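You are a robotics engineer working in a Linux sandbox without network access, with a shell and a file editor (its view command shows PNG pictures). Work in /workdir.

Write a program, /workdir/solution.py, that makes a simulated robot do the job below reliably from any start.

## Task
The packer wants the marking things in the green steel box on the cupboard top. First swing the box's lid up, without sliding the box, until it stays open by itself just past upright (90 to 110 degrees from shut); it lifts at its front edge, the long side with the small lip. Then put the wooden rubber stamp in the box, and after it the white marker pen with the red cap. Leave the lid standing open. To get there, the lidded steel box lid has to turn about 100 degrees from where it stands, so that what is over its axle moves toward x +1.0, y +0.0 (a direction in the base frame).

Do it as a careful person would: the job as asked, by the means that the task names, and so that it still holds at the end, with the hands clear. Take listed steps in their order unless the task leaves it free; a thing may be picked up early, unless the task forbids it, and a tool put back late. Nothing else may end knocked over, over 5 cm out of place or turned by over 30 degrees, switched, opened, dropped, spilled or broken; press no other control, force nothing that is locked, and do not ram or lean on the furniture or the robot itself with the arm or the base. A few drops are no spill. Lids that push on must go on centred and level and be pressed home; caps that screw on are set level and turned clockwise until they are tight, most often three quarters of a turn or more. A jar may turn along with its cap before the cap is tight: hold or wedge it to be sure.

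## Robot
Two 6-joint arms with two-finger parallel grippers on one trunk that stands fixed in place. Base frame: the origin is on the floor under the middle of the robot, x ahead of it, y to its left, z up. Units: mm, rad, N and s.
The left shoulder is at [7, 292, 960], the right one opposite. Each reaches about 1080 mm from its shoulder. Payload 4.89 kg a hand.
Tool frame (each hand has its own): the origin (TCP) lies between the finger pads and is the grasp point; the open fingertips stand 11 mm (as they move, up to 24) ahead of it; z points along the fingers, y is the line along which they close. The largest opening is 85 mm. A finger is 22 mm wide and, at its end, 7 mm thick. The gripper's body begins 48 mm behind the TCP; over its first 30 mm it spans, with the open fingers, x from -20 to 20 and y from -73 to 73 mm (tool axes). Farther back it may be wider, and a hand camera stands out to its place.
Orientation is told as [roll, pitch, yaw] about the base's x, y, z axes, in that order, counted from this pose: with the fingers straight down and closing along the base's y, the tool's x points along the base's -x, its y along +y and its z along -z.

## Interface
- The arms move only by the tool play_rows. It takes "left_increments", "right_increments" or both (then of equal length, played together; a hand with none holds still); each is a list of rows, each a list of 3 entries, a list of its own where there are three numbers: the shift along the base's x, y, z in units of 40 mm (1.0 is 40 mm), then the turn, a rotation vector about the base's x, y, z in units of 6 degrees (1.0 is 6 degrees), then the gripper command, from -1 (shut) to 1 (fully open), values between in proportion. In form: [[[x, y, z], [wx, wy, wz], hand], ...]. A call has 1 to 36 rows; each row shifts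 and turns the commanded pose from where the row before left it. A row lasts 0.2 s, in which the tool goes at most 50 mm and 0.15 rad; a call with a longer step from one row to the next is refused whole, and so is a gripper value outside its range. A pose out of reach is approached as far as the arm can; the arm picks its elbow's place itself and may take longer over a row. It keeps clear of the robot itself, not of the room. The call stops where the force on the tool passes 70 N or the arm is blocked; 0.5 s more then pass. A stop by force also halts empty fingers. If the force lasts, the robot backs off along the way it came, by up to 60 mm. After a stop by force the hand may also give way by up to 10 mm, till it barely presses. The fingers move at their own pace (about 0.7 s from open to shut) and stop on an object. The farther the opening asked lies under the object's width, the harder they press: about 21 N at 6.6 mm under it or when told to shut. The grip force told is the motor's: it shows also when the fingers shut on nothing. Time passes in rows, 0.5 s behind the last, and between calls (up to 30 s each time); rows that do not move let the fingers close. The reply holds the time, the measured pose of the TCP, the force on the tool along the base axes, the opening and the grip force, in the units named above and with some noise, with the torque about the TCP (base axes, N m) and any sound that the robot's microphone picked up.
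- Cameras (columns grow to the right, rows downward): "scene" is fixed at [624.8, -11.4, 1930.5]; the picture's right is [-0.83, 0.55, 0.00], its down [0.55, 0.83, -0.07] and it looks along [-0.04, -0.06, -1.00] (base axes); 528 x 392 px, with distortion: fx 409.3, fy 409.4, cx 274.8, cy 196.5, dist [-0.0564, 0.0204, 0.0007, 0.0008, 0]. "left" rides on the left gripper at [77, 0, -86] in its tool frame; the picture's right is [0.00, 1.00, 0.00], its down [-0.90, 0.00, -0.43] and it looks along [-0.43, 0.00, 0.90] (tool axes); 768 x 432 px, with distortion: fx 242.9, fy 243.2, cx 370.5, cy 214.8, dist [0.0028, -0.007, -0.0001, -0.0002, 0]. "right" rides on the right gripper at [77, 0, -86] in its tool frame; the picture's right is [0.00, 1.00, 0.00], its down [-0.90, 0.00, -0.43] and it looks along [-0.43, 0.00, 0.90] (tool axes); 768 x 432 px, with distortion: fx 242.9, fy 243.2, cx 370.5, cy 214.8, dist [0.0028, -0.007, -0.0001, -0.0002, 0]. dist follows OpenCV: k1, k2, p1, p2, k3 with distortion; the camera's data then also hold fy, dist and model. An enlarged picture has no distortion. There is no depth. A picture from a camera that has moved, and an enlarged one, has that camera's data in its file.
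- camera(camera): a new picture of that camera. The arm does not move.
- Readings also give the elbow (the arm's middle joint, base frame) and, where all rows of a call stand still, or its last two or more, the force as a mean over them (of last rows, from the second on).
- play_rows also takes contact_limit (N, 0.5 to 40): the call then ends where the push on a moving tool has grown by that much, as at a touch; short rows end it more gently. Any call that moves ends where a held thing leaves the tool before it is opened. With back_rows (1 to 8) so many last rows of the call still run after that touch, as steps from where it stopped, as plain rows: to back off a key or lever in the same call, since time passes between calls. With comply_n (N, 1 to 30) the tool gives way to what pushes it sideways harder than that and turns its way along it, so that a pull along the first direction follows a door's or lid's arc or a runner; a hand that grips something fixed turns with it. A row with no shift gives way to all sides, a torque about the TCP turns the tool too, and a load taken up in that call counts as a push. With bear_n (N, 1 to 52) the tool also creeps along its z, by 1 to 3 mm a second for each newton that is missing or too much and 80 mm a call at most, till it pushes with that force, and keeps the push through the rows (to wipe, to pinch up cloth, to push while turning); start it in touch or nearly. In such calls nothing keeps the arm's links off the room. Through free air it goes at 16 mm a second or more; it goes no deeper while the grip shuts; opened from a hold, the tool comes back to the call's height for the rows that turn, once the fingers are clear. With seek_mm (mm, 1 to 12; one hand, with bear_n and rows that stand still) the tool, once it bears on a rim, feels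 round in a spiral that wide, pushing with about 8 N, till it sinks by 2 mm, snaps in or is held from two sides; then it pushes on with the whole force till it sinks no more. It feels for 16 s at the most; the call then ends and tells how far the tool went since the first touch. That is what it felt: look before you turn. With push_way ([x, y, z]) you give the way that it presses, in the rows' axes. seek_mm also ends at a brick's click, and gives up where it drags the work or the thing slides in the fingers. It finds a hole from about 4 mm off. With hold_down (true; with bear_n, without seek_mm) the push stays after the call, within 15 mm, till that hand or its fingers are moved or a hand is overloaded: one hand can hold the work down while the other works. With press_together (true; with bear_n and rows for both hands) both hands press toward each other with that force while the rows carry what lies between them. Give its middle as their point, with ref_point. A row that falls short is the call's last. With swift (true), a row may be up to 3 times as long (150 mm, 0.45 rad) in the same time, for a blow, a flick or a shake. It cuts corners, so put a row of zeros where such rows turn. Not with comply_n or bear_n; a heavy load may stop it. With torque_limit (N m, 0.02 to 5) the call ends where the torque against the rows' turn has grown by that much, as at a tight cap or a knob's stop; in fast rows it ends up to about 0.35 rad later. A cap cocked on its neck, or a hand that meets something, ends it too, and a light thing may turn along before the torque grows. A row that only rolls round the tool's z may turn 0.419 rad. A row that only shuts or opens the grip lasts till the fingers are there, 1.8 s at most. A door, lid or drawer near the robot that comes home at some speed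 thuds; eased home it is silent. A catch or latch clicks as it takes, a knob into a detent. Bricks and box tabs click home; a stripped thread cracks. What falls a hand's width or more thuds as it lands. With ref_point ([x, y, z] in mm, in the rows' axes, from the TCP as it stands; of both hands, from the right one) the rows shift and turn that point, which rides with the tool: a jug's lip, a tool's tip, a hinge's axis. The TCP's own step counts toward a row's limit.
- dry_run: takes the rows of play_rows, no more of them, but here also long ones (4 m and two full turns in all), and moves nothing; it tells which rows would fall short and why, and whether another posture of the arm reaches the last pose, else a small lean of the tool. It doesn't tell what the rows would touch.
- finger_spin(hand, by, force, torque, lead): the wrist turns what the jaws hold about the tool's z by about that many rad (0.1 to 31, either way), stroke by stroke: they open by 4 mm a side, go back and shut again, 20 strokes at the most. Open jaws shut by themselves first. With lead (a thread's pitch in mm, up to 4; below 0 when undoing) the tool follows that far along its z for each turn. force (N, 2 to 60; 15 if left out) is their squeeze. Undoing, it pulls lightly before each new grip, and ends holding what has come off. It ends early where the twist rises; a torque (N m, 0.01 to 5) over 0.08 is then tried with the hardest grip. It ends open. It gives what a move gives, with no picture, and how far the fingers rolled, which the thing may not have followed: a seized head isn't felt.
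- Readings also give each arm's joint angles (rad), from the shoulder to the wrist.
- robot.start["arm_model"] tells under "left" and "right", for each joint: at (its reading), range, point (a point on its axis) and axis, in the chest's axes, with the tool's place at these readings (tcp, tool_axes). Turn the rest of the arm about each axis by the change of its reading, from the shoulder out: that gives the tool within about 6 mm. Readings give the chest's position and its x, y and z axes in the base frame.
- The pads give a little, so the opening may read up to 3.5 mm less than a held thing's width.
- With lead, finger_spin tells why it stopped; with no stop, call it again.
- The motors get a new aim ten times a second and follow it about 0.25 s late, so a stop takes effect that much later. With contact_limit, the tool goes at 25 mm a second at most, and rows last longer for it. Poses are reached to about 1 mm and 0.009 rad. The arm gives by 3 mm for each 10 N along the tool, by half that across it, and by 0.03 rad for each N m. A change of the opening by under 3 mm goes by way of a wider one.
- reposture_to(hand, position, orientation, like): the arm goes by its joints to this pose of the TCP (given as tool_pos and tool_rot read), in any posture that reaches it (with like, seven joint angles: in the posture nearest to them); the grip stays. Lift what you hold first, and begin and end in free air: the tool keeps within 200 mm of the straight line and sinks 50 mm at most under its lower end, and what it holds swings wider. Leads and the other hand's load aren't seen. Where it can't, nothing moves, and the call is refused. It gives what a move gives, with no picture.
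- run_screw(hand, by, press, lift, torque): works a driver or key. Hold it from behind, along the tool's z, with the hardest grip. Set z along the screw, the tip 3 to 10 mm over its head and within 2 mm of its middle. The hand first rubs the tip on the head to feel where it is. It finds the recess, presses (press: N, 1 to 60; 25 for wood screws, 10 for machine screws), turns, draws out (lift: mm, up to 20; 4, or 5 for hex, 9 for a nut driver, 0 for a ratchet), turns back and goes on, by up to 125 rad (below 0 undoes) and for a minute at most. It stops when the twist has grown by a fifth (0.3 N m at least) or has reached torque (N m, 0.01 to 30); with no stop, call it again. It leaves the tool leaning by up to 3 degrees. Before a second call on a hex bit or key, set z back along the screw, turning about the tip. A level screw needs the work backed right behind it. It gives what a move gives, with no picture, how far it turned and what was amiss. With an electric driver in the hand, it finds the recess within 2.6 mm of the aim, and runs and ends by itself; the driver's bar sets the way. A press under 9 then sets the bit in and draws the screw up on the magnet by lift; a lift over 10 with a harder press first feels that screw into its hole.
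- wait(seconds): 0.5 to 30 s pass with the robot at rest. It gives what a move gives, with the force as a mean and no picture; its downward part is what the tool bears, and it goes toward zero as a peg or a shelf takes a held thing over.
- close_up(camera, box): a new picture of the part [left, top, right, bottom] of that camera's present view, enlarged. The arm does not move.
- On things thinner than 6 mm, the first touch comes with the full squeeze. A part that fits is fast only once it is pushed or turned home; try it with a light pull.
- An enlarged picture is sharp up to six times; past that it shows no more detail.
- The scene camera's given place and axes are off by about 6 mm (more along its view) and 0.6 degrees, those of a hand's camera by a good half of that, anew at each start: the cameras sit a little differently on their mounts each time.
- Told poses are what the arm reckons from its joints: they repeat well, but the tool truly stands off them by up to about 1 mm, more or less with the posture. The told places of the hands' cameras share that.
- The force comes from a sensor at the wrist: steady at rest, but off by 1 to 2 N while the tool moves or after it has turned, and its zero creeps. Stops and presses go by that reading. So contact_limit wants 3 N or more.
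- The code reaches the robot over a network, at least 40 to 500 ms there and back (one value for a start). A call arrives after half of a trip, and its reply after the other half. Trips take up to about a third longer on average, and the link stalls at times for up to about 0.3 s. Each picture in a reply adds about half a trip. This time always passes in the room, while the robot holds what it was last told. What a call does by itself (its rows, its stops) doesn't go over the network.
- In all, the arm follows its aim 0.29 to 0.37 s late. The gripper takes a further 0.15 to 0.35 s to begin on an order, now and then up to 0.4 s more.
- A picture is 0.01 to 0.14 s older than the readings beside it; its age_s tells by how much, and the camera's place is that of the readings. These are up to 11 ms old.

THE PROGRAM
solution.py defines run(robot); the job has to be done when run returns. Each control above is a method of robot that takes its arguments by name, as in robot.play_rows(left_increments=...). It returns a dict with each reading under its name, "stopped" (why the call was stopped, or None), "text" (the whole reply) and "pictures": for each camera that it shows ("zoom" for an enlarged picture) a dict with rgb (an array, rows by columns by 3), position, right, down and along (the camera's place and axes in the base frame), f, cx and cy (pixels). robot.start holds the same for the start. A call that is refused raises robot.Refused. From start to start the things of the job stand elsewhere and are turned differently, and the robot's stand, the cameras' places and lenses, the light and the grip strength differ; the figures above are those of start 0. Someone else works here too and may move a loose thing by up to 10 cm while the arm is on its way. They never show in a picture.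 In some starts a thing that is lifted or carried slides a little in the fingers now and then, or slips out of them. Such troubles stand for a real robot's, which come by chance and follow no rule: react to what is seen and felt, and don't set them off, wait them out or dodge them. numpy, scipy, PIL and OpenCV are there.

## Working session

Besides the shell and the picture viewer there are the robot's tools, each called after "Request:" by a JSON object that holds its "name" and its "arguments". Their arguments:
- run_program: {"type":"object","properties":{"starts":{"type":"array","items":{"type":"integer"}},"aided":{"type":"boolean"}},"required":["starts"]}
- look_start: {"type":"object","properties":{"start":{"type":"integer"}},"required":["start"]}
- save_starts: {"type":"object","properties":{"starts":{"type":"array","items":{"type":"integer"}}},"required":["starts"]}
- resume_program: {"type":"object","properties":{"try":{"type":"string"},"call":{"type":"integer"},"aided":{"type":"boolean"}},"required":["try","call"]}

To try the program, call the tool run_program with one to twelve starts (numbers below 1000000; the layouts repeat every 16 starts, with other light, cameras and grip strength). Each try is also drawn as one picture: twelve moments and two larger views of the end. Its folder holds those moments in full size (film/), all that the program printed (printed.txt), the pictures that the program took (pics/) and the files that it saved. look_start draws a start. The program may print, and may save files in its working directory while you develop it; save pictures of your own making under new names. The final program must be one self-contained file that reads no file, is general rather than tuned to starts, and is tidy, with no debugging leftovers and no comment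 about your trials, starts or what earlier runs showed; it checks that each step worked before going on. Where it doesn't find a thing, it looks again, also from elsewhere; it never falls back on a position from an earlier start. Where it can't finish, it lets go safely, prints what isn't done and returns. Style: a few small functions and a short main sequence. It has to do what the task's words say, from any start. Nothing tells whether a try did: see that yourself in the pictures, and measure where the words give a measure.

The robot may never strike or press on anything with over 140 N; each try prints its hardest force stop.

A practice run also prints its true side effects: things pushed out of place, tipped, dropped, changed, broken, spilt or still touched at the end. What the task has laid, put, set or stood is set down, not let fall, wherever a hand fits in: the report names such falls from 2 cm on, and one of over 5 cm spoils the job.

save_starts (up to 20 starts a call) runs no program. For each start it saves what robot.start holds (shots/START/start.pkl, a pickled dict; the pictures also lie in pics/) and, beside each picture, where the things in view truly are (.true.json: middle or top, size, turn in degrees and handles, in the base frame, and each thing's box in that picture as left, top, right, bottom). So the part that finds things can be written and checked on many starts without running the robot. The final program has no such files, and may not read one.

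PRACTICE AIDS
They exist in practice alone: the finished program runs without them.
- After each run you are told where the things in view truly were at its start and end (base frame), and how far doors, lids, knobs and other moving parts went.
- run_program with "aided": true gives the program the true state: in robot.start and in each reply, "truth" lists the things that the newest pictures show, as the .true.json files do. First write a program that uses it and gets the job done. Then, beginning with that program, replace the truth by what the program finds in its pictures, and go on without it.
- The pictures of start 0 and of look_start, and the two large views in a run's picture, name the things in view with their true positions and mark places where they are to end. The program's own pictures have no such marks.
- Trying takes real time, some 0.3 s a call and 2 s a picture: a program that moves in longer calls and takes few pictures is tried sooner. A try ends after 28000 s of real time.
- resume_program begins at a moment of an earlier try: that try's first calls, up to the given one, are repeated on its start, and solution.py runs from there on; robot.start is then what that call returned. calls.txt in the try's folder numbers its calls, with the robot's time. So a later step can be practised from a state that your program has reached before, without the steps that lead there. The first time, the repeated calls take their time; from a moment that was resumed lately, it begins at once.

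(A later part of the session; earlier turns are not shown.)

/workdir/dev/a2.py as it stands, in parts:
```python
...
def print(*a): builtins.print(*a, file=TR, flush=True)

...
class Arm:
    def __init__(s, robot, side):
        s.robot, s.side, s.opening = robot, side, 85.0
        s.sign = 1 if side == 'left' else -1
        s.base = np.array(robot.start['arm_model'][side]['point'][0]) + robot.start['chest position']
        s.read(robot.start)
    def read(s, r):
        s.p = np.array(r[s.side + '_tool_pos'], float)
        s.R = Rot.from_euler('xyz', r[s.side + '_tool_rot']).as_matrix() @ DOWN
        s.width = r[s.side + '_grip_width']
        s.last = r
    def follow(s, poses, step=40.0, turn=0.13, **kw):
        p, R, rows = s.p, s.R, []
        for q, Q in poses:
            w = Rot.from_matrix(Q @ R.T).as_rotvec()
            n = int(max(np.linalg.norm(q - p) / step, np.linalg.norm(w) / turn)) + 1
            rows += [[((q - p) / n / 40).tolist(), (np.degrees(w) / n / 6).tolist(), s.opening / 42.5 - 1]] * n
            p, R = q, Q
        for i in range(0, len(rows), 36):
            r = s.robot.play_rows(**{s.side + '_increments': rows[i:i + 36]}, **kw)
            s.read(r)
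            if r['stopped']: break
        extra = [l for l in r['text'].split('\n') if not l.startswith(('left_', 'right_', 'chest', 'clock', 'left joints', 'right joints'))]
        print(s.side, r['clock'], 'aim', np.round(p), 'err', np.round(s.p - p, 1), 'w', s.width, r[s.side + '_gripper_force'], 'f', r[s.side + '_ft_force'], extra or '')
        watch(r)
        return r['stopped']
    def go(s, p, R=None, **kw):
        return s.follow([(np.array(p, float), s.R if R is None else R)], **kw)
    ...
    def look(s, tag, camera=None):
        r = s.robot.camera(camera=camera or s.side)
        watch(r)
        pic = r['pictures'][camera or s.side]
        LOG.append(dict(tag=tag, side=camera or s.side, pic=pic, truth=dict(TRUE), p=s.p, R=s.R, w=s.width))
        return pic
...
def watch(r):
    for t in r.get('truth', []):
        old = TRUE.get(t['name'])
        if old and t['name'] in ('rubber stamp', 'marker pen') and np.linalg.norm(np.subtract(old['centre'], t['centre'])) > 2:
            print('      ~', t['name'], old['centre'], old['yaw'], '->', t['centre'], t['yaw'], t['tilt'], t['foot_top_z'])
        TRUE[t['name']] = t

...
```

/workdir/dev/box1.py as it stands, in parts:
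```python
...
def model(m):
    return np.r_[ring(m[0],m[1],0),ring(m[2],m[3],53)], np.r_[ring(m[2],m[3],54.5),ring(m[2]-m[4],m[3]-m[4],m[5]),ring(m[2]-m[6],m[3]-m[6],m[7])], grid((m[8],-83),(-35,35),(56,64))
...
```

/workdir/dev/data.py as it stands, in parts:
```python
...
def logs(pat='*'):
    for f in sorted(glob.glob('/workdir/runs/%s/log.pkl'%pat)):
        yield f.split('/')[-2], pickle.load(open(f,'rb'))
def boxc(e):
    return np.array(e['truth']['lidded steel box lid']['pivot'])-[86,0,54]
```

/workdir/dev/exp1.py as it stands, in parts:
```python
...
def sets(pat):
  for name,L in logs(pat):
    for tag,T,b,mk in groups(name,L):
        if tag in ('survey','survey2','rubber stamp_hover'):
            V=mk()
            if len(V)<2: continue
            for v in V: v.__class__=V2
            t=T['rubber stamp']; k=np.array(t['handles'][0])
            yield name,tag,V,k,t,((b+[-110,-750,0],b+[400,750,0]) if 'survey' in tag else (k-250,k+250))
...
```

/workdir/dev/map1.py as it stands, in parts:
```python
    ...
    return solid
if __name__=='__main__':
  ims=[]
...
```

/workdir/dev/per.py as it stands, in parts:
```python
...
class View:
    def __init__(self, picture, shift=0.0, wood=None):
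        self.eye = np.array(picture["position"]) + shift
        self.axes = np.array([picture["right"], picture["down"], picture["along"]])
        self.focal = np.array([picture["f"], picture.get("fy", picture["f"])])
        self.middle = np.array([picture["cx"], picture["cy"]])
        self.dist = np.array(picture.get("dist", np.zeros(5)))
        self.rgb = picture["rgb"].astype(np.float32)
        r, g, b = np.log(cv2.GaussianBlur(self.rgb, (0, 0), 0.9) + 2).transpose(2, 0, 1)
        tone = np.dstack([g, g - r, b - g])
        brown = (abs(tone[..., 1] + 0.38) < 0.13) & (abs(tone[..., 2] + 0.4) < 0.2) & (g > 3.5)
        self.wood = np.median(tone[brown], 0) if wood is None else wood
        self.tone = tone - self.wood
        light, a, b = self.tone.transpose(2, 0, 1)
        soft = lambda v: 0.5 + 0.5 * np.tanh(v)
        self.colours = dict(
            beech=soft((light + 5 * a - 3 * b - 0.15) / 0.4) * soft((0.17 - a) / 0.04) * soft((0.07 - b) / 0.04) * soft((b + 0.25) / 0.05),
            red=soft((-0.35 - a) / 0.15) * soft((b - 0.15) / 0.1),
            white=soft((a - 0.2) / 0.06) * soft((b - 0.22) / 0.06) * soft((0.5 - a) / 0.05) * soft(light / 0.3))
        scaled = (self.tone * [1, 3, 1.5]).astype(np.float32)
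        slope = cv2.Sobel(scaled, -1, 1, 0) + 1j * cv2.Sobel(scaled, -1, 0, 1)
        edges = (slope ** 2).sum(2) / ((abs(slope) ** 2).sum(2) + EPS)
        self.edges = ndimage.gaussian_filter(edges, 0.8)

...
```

View /workdir/dev/m0.png

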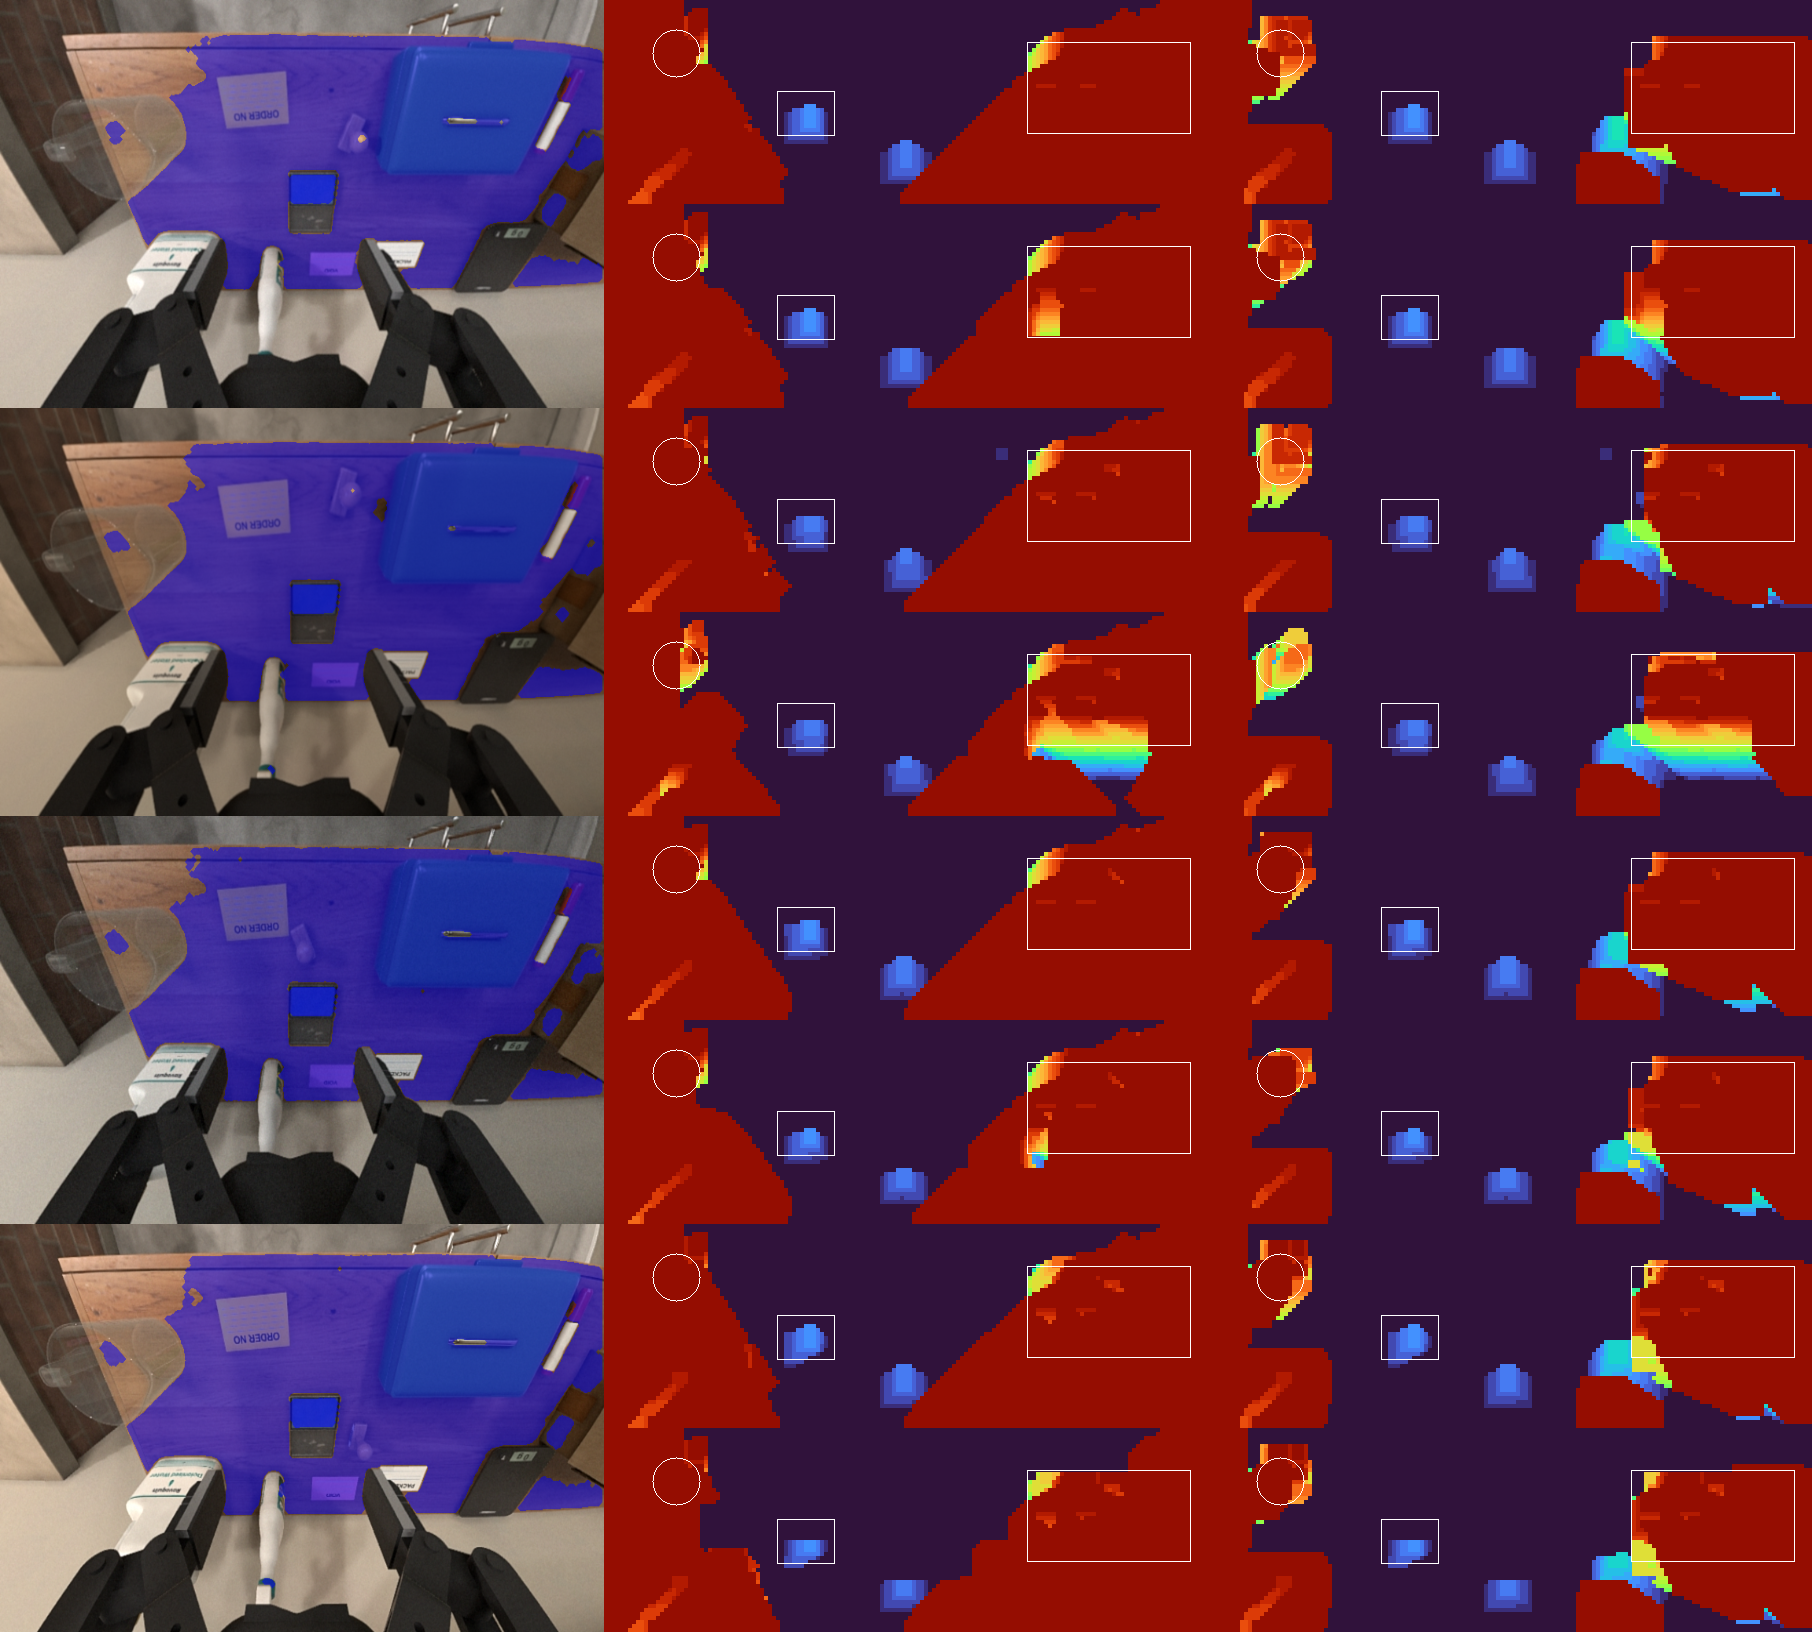

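```bash
cd /workdir/dev; cat > main.py <<'E'
"""Swing the green box's lid open, then put the rubber stamp and the marker pen in the box.

Lengths are in mm and angles in degrees. A pose is a 4x4 matrix in the base frame, and most
helpers take stacks of poses too. A ball is a row (x, y, z, radius).
"""
import cv2
import numpy as np
from numpy.linalg import inv, norm
from scipy import ndimage
from scipy.optimize import least_squares
from scipy.spatial import cKDTree
from scipy.spatial.transform import Rotation

X, Y, Z = np.eye(3)
DOWN = np.diag([-1.0, 1.0, -1.0, 1.0])  # the tool with its fingers straight down
CAMERA = np.array([77.0, 0.0, -86.0])  # a hand camera's place in the tool frame
WORKTOP = 850.0  # first guess of the cupboard's height; the box's fit measures it
AREA = np.array([[-110, -750], [400, 750]])  # the part of the top that is searched, from the box
STANDOFF = 80.0  # length of the guarded last stretch to a grasp
SURE = 0.26  # match score from which a thing counts as seen


class NotDone(Exception):
    """A step of the job could not be finished."""


# ---------------------------------------------------------------- geometry

def unit(vectors):
    return vectors / norm(vectors, axis=-1, keepdims=True)


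def grid(*axes):
    """All combinations of the given values, one to a row."""
    return np.stack(np.meshgrid(*axes, indexing="ij"), -1).reshape(-1, len(axes)).astype(float)


def shift(offset):
    pose = np.tile(np.eye(4), np.shape(offset)[:-1] + (1, 1))
    pose[..., :3, 3] = offset
    return pose


def turn(axis, degrees):
    pose = np.tile(np.eye(4), np.shape(degrees) + (1, 1))
    pose[..., :3, :3] = Rotation.from_rotvec(np.multiply.outer(degrees, axis), degrees=True).as_matrix()
    return pose


def apply(pose, points):
    return points @ pose[..., :3, :3].swapaxes(-1, -2) + pose[..., None, :3, 3]


def line(start, end, spacing):
    return np.linspace(start, end, int(np.ceil(norm(end - start) / spacing)) + 1)


# ---------------------------------------------------------------- pictures

def above(value, level, softness):
    return 0.5 + 0.5 * np.tanh((value - level) / softness)


class View:
    """A picture with its camera. Tones are logarithms, taken relative to the cupboard's wood."""

    def __init__(self, picture, wood=None):
        self.eye = np.array(picture["position"], float)
        self.axes = np.array([picture["right"], picture["down"], picture["along"]])
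        self.focal = np.array([picture["f"], picture.get("fy", picture["f"])])
        self.middle = np.array([picture["cx"], picture["cy"]])
        self.dist = picture.get("dist", np.zeros(5))
        self.rgb = cv2.GaussianBlur(picture["rgb"].astype(np.float32), (0, 0), 0.8) + 2
        r, g, b = np.log(self.rgb).transpose(2, 0, 1)
        tone = np.dstack([g, g - r, b - g])
        brown = (g > 3.5) & (abs(g - r + 0.38) < 0.13) & (abs(b - g + 0.4) < 0.2)
        self.wood = np.median(tone[brown] if brown.any() else tone[0], 0) if wood is None else wood
        self.tone = tone - self.wood
        light, u, v = self.tone.transpose(2, 0, 1)
        self.colours = {
            "beech": above(light + 5 * u - 3 * v, 0.15, 0.4) * above(0.17, u, 0.04) * above(0.16, abs(v + 0.09), 0.04),
            "red": above(-0.35, u, 0.15) * above(v, 0.15, 0.1),
            "white": above(0.16, abs(u - 0.35), 0.05) * above(v, 0.22, 0.06) * above(light, -0.1, 0.3)}
        slope = (cv2.Sobel(tone, -1, 1, 0) + 1j * cv2.Sobel(tone, -1, 0, 1)) * np.float32([1, 3, 1.5])
        # Complex numbers: the size tells how clear an edge is, the angle is twice its normal's.
        self.edges = ndimage.gaussian_filter((slope ** 2).sum(2) / ((abs(slope) ** 2).sum(2) + 0.1), 0.8)

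    def project(self, points):
        local = (points - self.eye) @ self.axes.T
        xy = local[..., :2] / np.maximum(local[..., 2:], 1)
        r2 = np.minimum((xy ** 2).sum(-1, keepdims=True), 4)
        return xy * (1 + self.dist[0] * r2 + self.dist[1] * r2 ** 2) * self.focal + self.middle

    def sample(self, image, points):
        """The image's values where these points of the room appear; 0 outside the picture."""
        pixels = self.project(points)
        return ndimage.map_coordinates(image, [pixels[..., 1], pixels[..., 0]], order=1)

    def ground(self, pixel, height):
        ray = np.r_[(pixel - self.middle) / self.focal, 1] @ self.axes
        return self.eye + ray * (height - self.eye[2]) / ray[2]

    def green_outline(self):
        """Evenly spread pixels on the outline of the large green patches, or None."""
        r, g, b = self.rgb.transpose(2, 0, 1)
        green = (g > 1.12 * np.maximum(r, b)) & (g > 20)
        contours, _ = cv2.findContours(green.astype(np.uint8), cv2.RETR_EXTERNAL, cv2.CHAIN_APPROX_NONE)
        areas = [cv2.contourArea(contour) for contour in contours]
        if max(areas, default=0) < 1000:
            return None
        pixels = np.concatenate([c[:, 0] for c, area in zip(contours, areas) if area > 0.2 * max(areas)])
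        return pixels[np.linspace(0, len(pixels) - 1, 150).astype(int)].astype(float)

    def bare(self, or_vivid=False):
        """Where bare wood shows; on request also vivid colours, which the cards and the box have."""
        light, u, v = cv2.GaussianBlur(self.tone, (0, 0), 1.2).transpose(2, 0, 1)
        mask = (abs(u) < 0.085) & (v > -0.17) & (v < 0.1) & (light > -0.6)
        if or_vivid:
            mask |= ((abs(u - 0.9 * v) > 0.3) | (v > 0.75)) & (light > -0.8)
        return ndimage.binary_opening(ndimage.binary_closing(mask, iterations=2), iterations=3).astype(np.float32)


def camera_offset(view, tool):
    """How far a hand camera sits from its told place (tool axes), from the open fingers' edges."""
    edges = [((-11, 42.6, -23), (-11, 42.6, 2), -1.5 * X), ((-6, 42.6, 10.7), (6, 42.6, 10.7), 1.5 * Z),
             ((11, 44.1, -23), (11, 44.1, 2), 0.8 * Y), ((11, 49.1, -25), (11, 49.1, 0), -0.8 * Y),
             ((11, 45, -27), (11, 48, -27), 1.2 * Z)]
    pairs = np.concatenate([[np.linspace(a, b, 6) + side * brighter for side in (1, -1)] for a, b, brighter in edges], 1)
    pairs = np.concatenate([pairs, pairs * [1, -1, 1]], 1)
    light, best = np.log(view.rgb.max(2) + 6), np.zeros(3)
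    for steps in (np.arange(-10, 11), np.linspace(-1, 1, 9)):
        offsets = best + grid(steps, steps, steps)
        values = view.sample(light, apply(tool, pairs - offsets[:, None, None]))
        best = offsets[np.tanh(2 * (values[:, 0] - values[:, 1])).mean(1).argmax()]
    return best


# ---------------------------------------------------------------- the box and the things

def rounded_corners(half_x, half_y, z):
    angles = np.radians([0, 30, 60, 90])
    arc = np.c_[half_x - 7.5 + 7.5 * np.cos(angles), half_y - 7.5 + 7.5 * np.sin(angles), np.full(4, z)]
    return np.concatenate([arc * signs for signs in grid((1, -1), (1, -1), [1])])


class Box:
    """The steel box. Its frame lies under its middle, with x toward the hinge.

    Its state is (x, y, z, yaw, lid angle).
    """
    HINGE = np.array([86.0, 0.0, 54.0])
    FLOOR = 4.0
    BODY = np.r_[rounded_corners(75.4, 115.4, 0), rounded_corners(84, 125, 53)]
    LID = np.r_[rounded_corners(84, 125, 54.5), rounded_corners(81.3, 122.3, 75.8), rounded_corners(78.7, 119.7, 79)]
    LIP = grid((-89.5, -83), (-35, 35), (56, 64))

    def __init__(self, place):
        self.state = np.r_[place, 0.0, 0.0]

    def poses(self, state=None):
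        """The poses of the body and of the lid."""
        state = self.state if state is None else state
        body = shift(state[:3]) @ turn(Z, state[3])
        return body, body @ shift(self.HINGE) @ turn(Y, state[4]) @ shift(-self.HINGE)

    def misfit(self, state, outlines):
        """For each view, how many pixels its green outline lies outside that of the model."""
        body, lid = self.poses(state)
        rows = []
        for view, pixels in outlines:
            distances = []
            for part in (apply(body, self.BODY), apply(lid, self.LID), apply(lid, self.LIP)):
                corners = view.project(part)
                hull = corners[cv2.convexHull(corners.astype(np.float32), returnPoints=False)[:, 0]]
                normals = unit(np.roll(hull, -1, 0) - hull)[:, ::-1] * [1, -1]
                distances.append((pixels @ normals.T - (hull * normals).sum(1)).max(1))
            rows.append(np.min(distances, 0) + 0.5)
        return np.array(rows)

    def fit(self, views, with_height=False):
        """Take the box's state from the views; tells whether the model explains them."""
        outlines = [(view, view.green_outline()) for view in views]
        outlines = [pair for pair in outlines if pair[1] is not None]
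        if not outlines:
            return False
        guesses = [np.r_[self.state[:4], angle] for angle in range(0, 120, 15)]
        state = min(guesses, key=lambda guess: np.minimum(abs(self.misfit(guess, outlines)), 30).sum())
        free = np.array([1, 1, with_height, 1, state[4] > 0])
        for scale in (10, 1):
            state = state + free * least_squares(lambda step: self.misfit(state + free * step, outlines).ravel(),
                                                 np.zeros(5), loss="cauchy", f_scale=scale).x
        explained = np.median((abs(self.misfit(state, outlines)) < 2).mean(1)) > 0.5
        if explained:
            self.state = state
        return explained

    def surface(self):
        cells = grid(np.linspace(-1, 1, 29), np.linspace(-1, 1, 43), np.linspace(0, 1, 10))
        wall = (abs(cells[:, :2]) == 1).any(1)
        body, lid = self.poses()
        return np.r_[apply(body, cells[wall] * ([75, 115, 53] + cells[wall, 2:] * [9, 10, 0])),
                     apply(lid, cells[wall | (cells[:, 2] == 1)] * [84, 125, 26] + 54 * Z),
                     apply(lid, grid([0], np.arange(-45, 46, 9), [98]))]

    def local(self, points):
        return apply(inv(self.poses()[0]), points)

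    def is_open(self):
        return 90 <= self.state[4] <= 110

    def holds(self, thing):
        points = self.local(thing.surface())
        return (abs(points[:, :2]) < [86, 127]).all() and points[:, 2].min() < 30

    def is_clear_of(self, thing):
        """Whether the thing keeps out of the place behind the hinge, where the open lid leans."""
        points = self.local(thing.surface())
        return not ((points[:, 0] > 84) & (abs(points[:, 1]) < 190)).any()


class Thing:
    """A turned shape along its own z axis, with a round head at the origin and maybe a block.

    Its state is (x, y, z, yaw, tilt, spin), or None while it is not known.
    profile: rows (z, radius, colour). rests: the (head height, tilt, spin) it can lie at.
    grips: places on its axis where it may be gripped, and width: how thick it is there.
    """

    def __init__(self, name, profile, rests, grips, width, block=None):
        self.name, self.rests, self.grips, self.width, self.block = name, rests, grips, width, block
        self.stations, self.radii, self.colours = map(np.array, zip(*sorted(profile)))
        self.head = np.interp(0, self.stations, self.radii)
        self.state = None
        # Bits of outline, each a point, a direction and how far from the point it runs.
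        bits = [(z * Z, side * Z, r) for z, r, _ in profile if z < 0 for side in (1, -1)]
        self.balls = np.array([(0, 0, z, r) for z, r, _ in profile], float)
        if block is not None:
            for axis, count in enumerate((5, 3, 1)):
                steps = [(np.arange(count) * 2 + 1) / count - 1 if i == axis else (-1, 1) for i in range(3)]
                bits += [(block[0] + step * block[1], np.eye(3)[axis], 0) for step in grid(*steps)]
            inner = block[0] + grid(np.linspace(-1, 1, 5), (-1, 1), (-1, 1)) * (block[1] - 3)
            self.balls = np.r_[self.balls, np.c_[inner, np.full(len(inner), 4)]]
        self.bits = [np.array(column, float) for column in zip(*bits)]

    def pose(self, state=None):
        state = self.state if state is None else state
        return shift(state[..., :3]) @ turn(Z, state[..., 3]) @ turn(Y, state[..., 4]) @ turn(Z, state[..., 5])

    def surface(self):
        points = self.balls[:, :3] + np.r_[np.eye(3), -np.eye(3)][:, None] * self.balls[:, 3:]
        return apply(self.pose(), points.reshape(-1, 3))

    def hidden(self, points, rays):
        """Which of its own points the thing covers, looking against these rays."""
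        nearest = points + rays * np.maximum(-(points * rays).sum(-1, keepdims=True), 0)
        ahead = points + 2 * rays
        radius = np.interp(ahead[..., 2], self.stations, self.radii, left=0, right=0)
        covered = (norm(nearest, axis=-1) < self.head - 0.6) | (norm(ahead[..., :2], axis=-1) < radius - 1)
        if self.block is not None:
            covered |= (abs(ahead - self.block[0]) < self.block[1] - 0.1).all(-1)
        return covered

    def match(self, view, poses):
        """How well the thing's outline and colours, at each pose, agree with one view."""
        ring = turn(view.axes[2], np.arange(0, 360, 15))[:, :3, :3] @ view.axes[0]
        points = np.r_[self.bits[0], 0 * ring]
        tangents = np.concatenate([np.tile(self.bits[1], (len(poses), 1, 1)), ring @ poses[:, :3, :3]], 1)
        radii = np.r_[self.bits[2], np.full(len(ring), self.head)]
        rays = unit(apply(inv(poses), view.eye[None]) - points)
        rim = points + unit(np.cross(tangents, rays)) * radii[:, None]
        seen = ~self.hidden(rim, rays)
        rim, further = apply(poses, rim), apply(poses, rim + tangents)
        course = np.angle((view.project(further) - view.project(rim)) @ [1, 1j])
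        agreement = -(view.sample(view.edges, rim) * np.exp(-2j * course)).real
        outline = np.maximum((agreement * seen).sum(1), 0) / (seen.sum(1) + 5)
        axis = apply(poses, self.stations[:, None] * Z)
        shares = [view.sample(view.colours[c], axis[:, self.colours == c]).mean(1) for c in set(self.colours)]
        return outline * np.min(shares, 0)

    def search(self, views, corners, rest, wobble):
        """The best state at one way of resting, within a rectangle, and its score."""
        def best_two(values):
            return np.sort(values, 0)[-2:].mean(0)

        rng = np.random.default_rng(0)
        cells = grid(np.arange(*corners[:, 0], 3), np.arange(*corners[:, 1], 3), [rest[0]])
        colour = self.colours[self.stations == 0][0]
        odds = best_two([view.sample(view.colours[colour], cells) for view in views]).astype(float) ** 6 + 1e-9
        cells = rng.choice(cells, 2000, p=odds / odds.sum())
        states = np.c_[cells, rng.uniform(-180, 180, len(cells)), np.tile(rest[1:], (len(cells), 1))]
        for spread in (6, 5, 4, 3, 2, 1.5, 1, 0.5, 0):
            poses = self.pose(states)
            scores = best_two([self.match(view, poses) for view in views])
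            leaders = states[np.argsort(-scores)[:25]]
            states = np.r_[leaders, np.repeat(leaders, 10, 0) + rng.normal(size=(250, 6)) * spread * np.array(wobble)]
        return scores.max(), leaders[0]

    def find(self, views, corners, top):
        """Take the thing's state from two or more views; tells whether it was seen."""
        found = [self.search(views, corners, (top + height, tilt, spin), (1, 1, 0.5, 4, tilt > 0, 0))
                 for height, tilt, spin in self.rests]
        score, state = max(found, key=lambda pair: pair[0])
        self.state = state if score > SURE else None
        return self.state is not None

    def recheck(self, view):
        """Update its place from one near view; gives the shift that was seen."""
        corners = self.state[:2] + [[-110], [110]]
        score, state = self.search([view], corners, self.state[[2, 4, 5]], (1, 1, 0, 4, 0, 0))
        before = self.state
        if score > SURE:
            self.state = state
        return self.state[:3] - before[:3]


def rubber_stamp():
    profile = zip((6, 0, -8, -13, -18, -24, -30, -36, -41), (14.4, 15.6, 14, 11.8, 9.8, 8.2, 7.5, 7.6, 8.1))
    return Thing("rubber stamp", [(z, r, "beech") for z, r in profile], rests=[(62, 0, 0), (16, 90, 90), (16, 108, 0)],
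                 grips=[0], width=31.3, block=(-52.5 * Z, np.array([30.5, 15.5, 7.5])))


def marker_pen():
    profile = ([(z, 9.3, "red") for z in (5, 0, -8, -16, -24, -31, -37)] + [(-122, 7.5, "red")]
               + [(z, 8.5, "white") for z in np.linspace(-46, -114, 9)])
    return Thing("marker pen", profile, rests=[(9, 90, 0), (58, 67, 0), (9, 113, 0)],
                 grips=np.arange(-103, -10, 15), width=17.0)


# ---------------------------------------------------------------- the arms

def fingertip(opening):
    """How far the fingertips stand ahead of the TCP."""
    return np.interp(opening, [0, 17, 30, 42, 64, 85], [23.7, 24, 23.2, 22, 17.6, 10.7])


def hand_balls(opening):
    """Balls that cover fingers, gripper, camera and wrist, in the tool frame."""
    half, tip = opening / 2, fingertip(opening)
    finger = np.array([(x, half + 6, tip - back, 7.5) for x in (-5, 5) for back in (7, 22)]
                      + [(0, half + 18, tip - 46, 17), (0, half / 2 + 42, tip - 68, 16), (0, half / 6 + 56, tip - 90, 16)])
    body = [(0, 0, -75, 30), (0, 0, -120, 40), (0, 0, -160, 40), (0, 0, -200, 40), (0, 0, -242, 55),
            (80, 0, -100, 21), (50, 0, -105, 18), (-45, 0, -102, 25)]
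    return np.r_[finger, finger * [1, -1, 1, 1], body]


class Arm:
    def __init__(self, robot, side):
        self.robot, self.side, self.sign = robot, side, 1 if side == "left" else -1
        self.base = np.add(robot.start["arm_model"][side]["point"][0], robot.start["chest position"])
        self.opening, self.parked, self.wood, self.offset = 85.0, False, None, None
        self.read(robot.start)

    def read(self, reply):
        roll, pitch, yaw = np.degrees(reply[self.side + "_tool_rot"])
        self.pose = shift(reply[self.side + "_tool_pos"]) @ turn(Z, yaw) @ turn(Y, pitch) @ turn(X, roll) @ DOWN
        self.width = reply[self.side + "_grip_width"]

    def move(self, *poses, step=40.0, **options):
        """Go through the poses, `step` mm a row; tells whether the last one was reached unhindered."""
        rows, self.parked = [], False
        for start, end in zip((self.pose,) + poses, poses):
            way = end[:3, 3] - start[:3, 3]
            spin = Rotation.from_matrix(end[:3, :3] @ start[:3, :3].T).as_rotvec(degrees=True)
            count = int(max(norm(way) / step, norm(spin) / 7.5)) + 1
            rows += [[(way / count / 40).tolist(), (spin / count / 6).tolist(), self.opening / 42.5 - 1]] * count
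        for first in range(0, len(rows), 36):
            reply = self.robot.play_rows(**{self.side + "_increments": rows[first:first + 36]}, **options)
            self.read(reply)
            if reply["stopped"]:
                return False
        return norm(self.pose[:3, 3] - poses[-1][:3, 3]) < 8

    def grip(self, opening):
        self.opening = opening
        self.move(self.pose)

    def park(self):
        if not self.parked:
            self.parked = self.move(shift([450, 330 * self.sign, 1180]) @ DOWN)

    def look(self):
        """A view from the hand camera. The first one, with open fingers, also calibrates it."""
        view = View(self.robot.camera(camera=self.side)["pictures"][self.side], self.wood)
        if self.offset is None:
            self.wood, self.offset = view.wood, camera_offset(view, self.pose)
        view.eye += self.pose[:3, :3] @ self.offset
        return view

    def strain(self, poses):
        """0 for poses well within reach and of the wrist's range of roll, and steeply more beyond."""
        along = poses[..., :3, 2]
        wrist = poses[..., :3, 3] - 242 * along - self.base
        bearing = np.arctan2(wrist[..., 1], wrist[..., 0]) + self.sign * np.arcsin(134 / norm(wrist[..., :2], axis=-1))
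        across = np.stack([-np.sin(bearing), np.cos(bearing), 0 * bearing], -1)
        stretch = np.sqrt(norm(wrist - 100 * unit(np.cross(along, across)), axis=-1) ** 2 - 134 ** 2)
        roll = np.degrees(abs(heading(poses) - bearing))
        return 20 * (np.maximum(stretch - 795, 0) ** 2 + np.maximum(roll - 150, 0) ** 2)


def heading(poses):
    """The hand's turn about the vertical, in radians."""
    return np.arctan2(-poses[..., 0, 1], poses[..., 1, 1])


# ---------------------------------------------------------------- the cupboard top

class Bench:
    """What is known of the cupboard top, and the looking that keeps it up to date."""

    def __init__(self, robot):
        self.robot, self.arms = robot, [Arm(robot, "left"), Arm(robot, "right")]
        self.stamp, self.marker = rubber_stamp(), marker_pen()
        self.box = self.clutter = self.free_spots = None

    @property
    def top(self):
        return self.box.state[2]

    def arm_for(self, point):
        """The arm on that point's side, with the other one out of its way."""
        near, far = self.arms if point[1] >= 0 else self.arms[::-1]
        far.park()
        return near

    def look_at(self, arm, point, height):
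        """View a point of the top from as steeply above as the arm can, in front of the lid."""
        pitch = np.arange(5, 55, 5)
        eyes = [point[0], point[1], self.top + height] - np.outer(height * np.tan(np.radians(pitch + 15)), X)
        poses = shift(eyes) @ turn(Y, -pitch) @ DOWN @ shift(-CAMERA)
        arm.opening = 85
        arm.move(poses[np.argmin(arm.strain(poses) + np.maximum(poses[:, 0, 3] - self.box.state[0] - 20, 0))])
        return arm.look()

    def look_twice(self, point, height=320):
        arm = self.arm_for(point)
        return [self.look_at(arm, point + side * arm.sign * Y, height) for side in (70, -70)]

    def survey(self, height):
        views = []
        for arm in self.arms:
            self.arm_for(arm.base)
            for x, y in ((10, 490), (80, 300), (10, 110)):
                views.append(self.look_at(arm, self.box.state[:3] + [x, y * arm.sign, 0], height))
        return views

    def explore(self):
        """Find the box, the things and the clutter round them."""
        for camera in ("scene", "left", "right"):
            for arm in self.arms:
                arm.park()
            view = View(self.robot.camera(camera=camera)["pictures"][camera])
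            outline = view.green_outline()
            if outline is None:
                continue
            self.box = Box(view.ground(outline.mean(0), WORKTOP + 60) - 60 * Z)
            views = self.survey(380)
            if self.box.fit(views, with_height=True):
                self.map_clutter(views)
                for thing in (self.stamp, self.marker):
                    thing.find(views, self.box.state[:2] + AREA, self.top)
                return
        raise NotDone("the green box was not found")

    def map_clutter(self, views):
        """Space is free where a view looks through it onto the top; the rest may be clutter."""
        axes = [np.arange(low, high + 1, 10) for low, high in AREA.T] + [np.arange(5, 260, 10)]
        cells = grid(*axes) + self.box.state[:3]
        shape = [len(axis) for axis in axes]
        solid = np.ones(len(cells), bool)
        for view in views:
            steep = unit(view.eye - cells)[:, 2] > 0.55
            solid &= ~(steep & (view.sample(view.bare(or_vivid=True), cells) > 0.5))
        solid = ndimage.binary_opening(solid.reshape(shape), np.ones((4, 4, 1)))
        solid &= ndimage.binary_dilation(solid.cumprod(2), np.ones((9, 9, 1)))  # it stands, and overhangs a little
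        self.clutter = cells[solid.ravel()]
        spots = apply(self.box.poses()[0], grid((-20, 10, 40), np.arange(-450, 451, 30), [0]))
        round_them = spots[:, None] + grid((-40, 0, 40), (-40, 0, 40), [0])
        wood = np.max([view.sample(view.bare(), round_them) for view in views], 0)
        self.free_spots = spots[wood.mean(1) > 0.7]

    def locate(self, thing):
        """Measure where a thing is now: from above its last place, else over the whole top."""
        for height in (320, 320, 380, 290, 430):
            if thing.state is None and not thing.find(self.survey(height), self.box.state[:2] + AREA, self.top):
                continue
            expected = thing.state[:3]
            views = self.look_twice(expected, height)
            if norm(expected[:2] - self.box.state[:2]) < 150:
                self.box.fit(views)
            if thing.find(views, expected[:2] + [[-250], [250]], self.top) and norm(thing.state[:2] - expected[:2]) < 110:
                return
        raise NotDone(f"the {thing.name} was not found")

    def floor_under(self, thing):
        """The height of what the thing lies on."""
        floor = self.top + Box.FLOOR * self.box.holds(thing)
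        return max(floor, thing.surface()[:, 2].min() - 3)

    def gate(self, poses):
        """These hand poses shifted into the free air above the front of the top."""
        x, _, z = np.moveaxis(poses[..., :3, 3], -1, 0)
        return shift(np.stack([np.minimum(0, self.box.state[0] + 100 - x) - 120, 0 * x, self.top + 240 - z], -1)) @ poses

    def crowding(self, carried=None):
        """A function that prices how near balls, at a stack of poses, come to anything on the top."""
        things = [t.surface() for t in (self.stamp, self.marker) if t is not carried and t.state is not None]
        tree = cKDTree(np.concatenate([self.clutter, self.box.surface()] + things))

        def cost(poses, balls, margin):
            total = 0
            for centres, radius in zip(np.moveaxis(apply(poses, balls[:, :3]), -2, 0), balls[:, 3]):
                distance = tree.query(centres, distance_upper_bound=radius + margin)[0]
                if radius > 15.8:  # only fingertips and the things may come down to the top
                    distance = np.minimum(distance, centres[..., 2] - self.top)
                total = total + np.maximum(radius + margin - distance, 0) ** 3 / margin
            return total
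        return cost


# ---------------------------------------------------------------- planning

def way_out(bench, poses):
    """Poses along the way from these hand poses back along the fingers and on to the gate."""
    back = [poses @ shift(-distance * Z) for distance in np.linspace(0, STANDOFF, 4)]
    return np.array(back + list(np.linspace(back[-1], bench.gate(poses), 5)[1:]))


def plan_grasp(bench, arm, thing, failed):
    """The hand pose and opening that grip the thing with most room and least leaning."""
    yaw, tilt = thing.state[3:5]
    headings = np.arange(-165, 166, 15) if tilt == 0 else (yaw + np.array([0, 180])) % 360 - 180
    facing, lean, roll, along = grid(headings, np.arange(-60, 61, 10), (-16, -8, 0, 8, 16), thing.grips).T
    tip, bite = fingertip(thing.width), thing.width / 2 - 1
    nominal = (shift(apply(thing.pose(), np.outer(along, Z))) @ turn(Z, facing) @ turn(Y, -lean) @ turn(X, roll)
               @ DOWN @ shift((bite - tip) * Z))
    effort = 0.02 * lean ** 2 + 0.15 * roll ** 2 + 0.003 * facing ** 2 + 0.03 * (along - np.mean(thing.grips)) ** 2
    crowding, plans = bench.crowding(), []
    for opening in thing.width + np.array([34, 22, 12]):
        corners = grid((-11, 11), (-opening / 2 - 7, opening / 2 + 7), [tip])
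        lift = np.maximum(bench.floor_under(thing) + 1.5 - apply(nominal, corners)[..., 2].min(1), 0)
        poses = shift(np.outer(lift, Z)) @ nominal
        shallow = lift * np.cos(np.radians(lean)) - 8 * abs(np.sin(np.radians(lean))) + 3 - bite
        way, balls = way_out(bench, poses), hand_balls(opening)
        cost = effort + 30 * np.maximum(shallow, 0) ** 2 + arm.strain(way).max(0)
        for pose in failed:
            cost += 600 * np.exp(-(norm(apply(poses - pose, balls[:, :3]), axis=-1).mean(1) / 30) ** 2)
        usable = cost < cost.min() + 700
        cost = cost[usable] + crowding(way[:, usable], balls, 12).sum(0)
        plans.append((cost.min(), poses[usable][cost.argmin()], opening))
    return min(plans, key=lambda plan: plan[0])[1:]


def plan_place(bench, arm, thing, balls, spots, penalties):
    """The hand pose that sets the held thing down, as it is, on the best of these spots."""
    points = thing.surface()
    foot = np.r_[(points.min(0) + points.max(0))[:2] / 2, points[:, 2].min()]
    index, angle = grid(range(len(spots)), np.arange(-180, 180, 15)).T
    index = index.astype(int)
    poses = shift(spots[index]) @ turn(Z, angle) @ shift(-foot) @ arm.pose
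    swing = np.degrees(abs(heading(poses) - heading(arm.pose)))
    crowding, way = bench.crowding(carried=thing), way_out(bench, poses)
    cost = (penalties[index] + 0.3 * norm(spots[index] - foot, axis=1) + 0.2 * swing + arm.strain(way).max(0)
            + sum(crowding(shift(lift * Z) @ poses, balls, 20) for lift in (0, 30, 60))
            + crowding(way, hand_balls(thing.width + 20), 12).sum(0))
    return poses[cost.argmin()]


def cheapest_levels(cost):
    """The cheapest way through cost[step, level] from level 0 to level 0: its cost and levels."""
    total, links = np.r_[0, np.full(cost.shape[1] - 1, np.inf)], []
    for row in cost:
        climb = row.cumsum()
        options = (total + row)[:, None] + abs(climb[:, None] - climb)
        links.append(options.argmin(0))
        total = options.min(0)
    levels = [0]
    for link in links[::-1]:
        levels.insert(0, link[levels[0]])
    return total[0], levels


def plan_route(bench, arm, thing, balls, goal):
    """Poses that carry the held thing to above the goal, as low as the clutter and the box allow."""
    start, end = arm.pose[:3, 3], goal[:3, 3]
    angles = line(np.zeros(1), np.degrees([heading(goal) - heading(arm.pose)]), 7)[:, 0]
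    attitudes = turn(Z, angles) @ shift(-start) @ arm.pose
    lifts = np.arange(0, 270, 10)
    crowding, routes = bench.crowding(carried=thing), []
    for via in (start, end, np.r_[bench.box.state[0] - 30, start[1:]]):
        path = np.concatenate([shift(line(start, via, 18)[:-1]) @ attitudes[0], shift(via) @ attitudes,
                               shift(line(via, end, 18)[1:]) @ attitudes[-1]])
        poses = shift(np.outer(lifts, Z)) @ path[:, None]
        cost, levels = cheapest_levels(crowding(poses, balls, 22) + arm.strain(poses) + 5 + 0.2 * lifts + 500 * (lifts < 30))
        stops = sorted({(i, leaving, levels[i + leaving]) for i in range(len(path))
                        for leaving in range(1 + (levels[i] != levels[i + 1]))})
        routes.append((cost, [poses[i, level] for i, _, level in stops if level > 0]))
    return min(routes, key=lambda route: route[0])[1]


# ---------------------------------------------------------------- handling

def withdraw(bench, arm):
    arm.move(arm.pose @ shift(-STANDOFF * Z), step=20)
    arm.move(bench.gate(arm.pose))


def pick_up(bench, arm, thing, failed):
    """One try at gripping the thing, given up if it has moved or something is in the way."""
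    pose, arm.opening = plan_grasp(bench, arm, thing, failed)
    if not arm.move(bench.gate(pose), pose @ shift(-STANDOFF * Z), step=30):
        failed.append(pose)
        return False
    moved = thing.recheck(arm.look())
    if norm(moved) > 10:
        return False
    pose = shift(moved) @ pose
    arrived = arm.move(pose, step=4, contact_limit=4) or norm(arm.pose[:3, 3] - pose[:3, 3]) < 2.5
    if arrived and norm(thing.recheck(arm.look())) > 8:
        return False
    if arrived:
        opening = arm.opening
        arm.grip(0)
        if abs(arm.width - thing.width) < 4:
            return True
        arm.grip(opening)
    failed.append(pose)
    return False


def set_down(bench, arm, thing, spots, penalties):
    """Carry the held thing to one of the spots, lower it till it touches, and let go."""
    in_hand = inv(arm.pose) @ thing.pose()
    balls = np.r_[hand_balls(thing.width), np.c_[apply(in_hand, thing.balls[:, :3]), thing.balls[:, 3]]]
    goal = plan_place(bench, arm, thing, balls, spots, penalties)
    arm.move(*plan_route(bench, arm, thing, balls, goal), step=20)
    if arm.width > thing.width / 2:
        arm.move(shift((goal[2, 3] - arm.pose[2, 3] - 12) * Z) @ arm.pose, step=3, contact_limit=3)
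    else:
        print(f"The {thing.name} slipped from the fingers; looking for it.")
    thing.state[:3] = (arm.pose @ in_hand)[:3, 3]
    arm.grip(thing.width + 20)


def bring(bench, thing, is_there, spots, penalties):
    """Pick the thing up and set it down until a look shows that it is where it should be."""
    failed = []
    bench.locate(thing)
    for _ in range(10):
        if is_there(thing):
            return
        arm = bench.arm_for(thing.state)
        if pick_up(bench, arm, thing, failed):
            set_down(bench, arm, thing, spots, penalties)
        withdraw(bench, arm)
        bench.locate(thing)
    if not is_there(thing):
        raise NotDone(f"the {thing.name} could not be moved to its place")


def swing_lid(bench, arm):
    """One try at lifting the lid by its lip with the lower finger and pushing it past upright."""
    lip, rim = np.array([[-177, 0, 2.3]]), np.array([[-171, 0, 0.6]])  # from the hinge, when shut
    hinge = bench.box.poses()[0] @ shift(Box.HINGE + 15 * arm.sign * Y)
    level = turn(X, 90 * arm.sign) @ turn(Y, -90) @ DOWN

    def finger(point, angle, pitch, depth, below=0):
        """The lower finger `depth` in under a point of the lid, which stands at `angle`."""
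        to_tcp = [depth - fingertip(arm.opening), 0, arm.opening / 2 - below]
        return hinge @ shift(apply(turn(Y, angle), point)[0]) @ turn(Y, pitch) @ shift(to_tcp) @ level

    arm.opening = 50
    wall = finger(lip, 0, 10, 9.5, below=8)  # where the hand stands once it feels the front wall
    if not arm.move(shift(100 * Z) @ finger(lip, 0, 10, -110, below=8), finger(lip, 0, 10, -25, below=8)):
        return
    if not arm.move(finger(lip, 0, 10, -2, below=8), step=4, contact_limit=4):
        return
    if arm.move(finger(lip, 0, 10, 15, below=8), step=1.5, contact_limit=3):
        return
    hinge = hinge @ shift(np.clip((arm.pose - wall)[:3, 3] @ hinge[:3, 0], -3, 3) * X)
    strokes = [(50, 3, lambda: [finger(lip, 0, 10, 5.2, below=8), finger(lip, 0, 10, 5.2)]),
               (50, 40, lambda: [finger(lip, a, 10 + 1.24 * a, 5.2) for a in np.linspace(1, 50, 21)]),
               (50, 4, lambda: [finger(lip, 50, 72, 30)]),
               (50, 40, lambda: [finger(rim, 50, pitch, 24) for pitch in np.linspace(71, 45, 7)]
                + [finger(rim, a, 45, 24) for a in np.linspace(52, 68, 6)]),
               (25, 2, lambda: [finger(rim, 70, 45, 24)]),
               (25, 40, lambda: [finger(rim, a, 45, 24) for a in np.linspace(71, 100, 24)])]
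    for arm.opening, step, poses in strokes:
        if not arm.move(*poses(), step=step):
            break
    arm.grip(50)


# ---------------------------------------------------------------- the job

def open_lid(bench):
    box = bench.box
    for thing in (bench.stamp, bench.marker):
        if thing.state is None:
            bench.locate(thing)
        if not box.is_clear_of(thing):
            bring(bench, thing, box.is_clear_of, bench.free_spots, np.zeros(len(bench.free_spots)))
    seen = box.fit(bench.look_twice(box.state[:3]), with_height=True)
    for height in (320, 360, 290, 340):
        if seen:
            arm = bench.arm_for(box.state)
            swing_lid(bench, arm)
            arm.move(arm.pose @ shift(-STANDOFF * Z), step=15)
            arm.move(shift((bench.top + 280 - arm.pose[2, 3]) * Z) @ arm.pose)
        seen = box.fit(bench.look_twice(box.state[:3], height))
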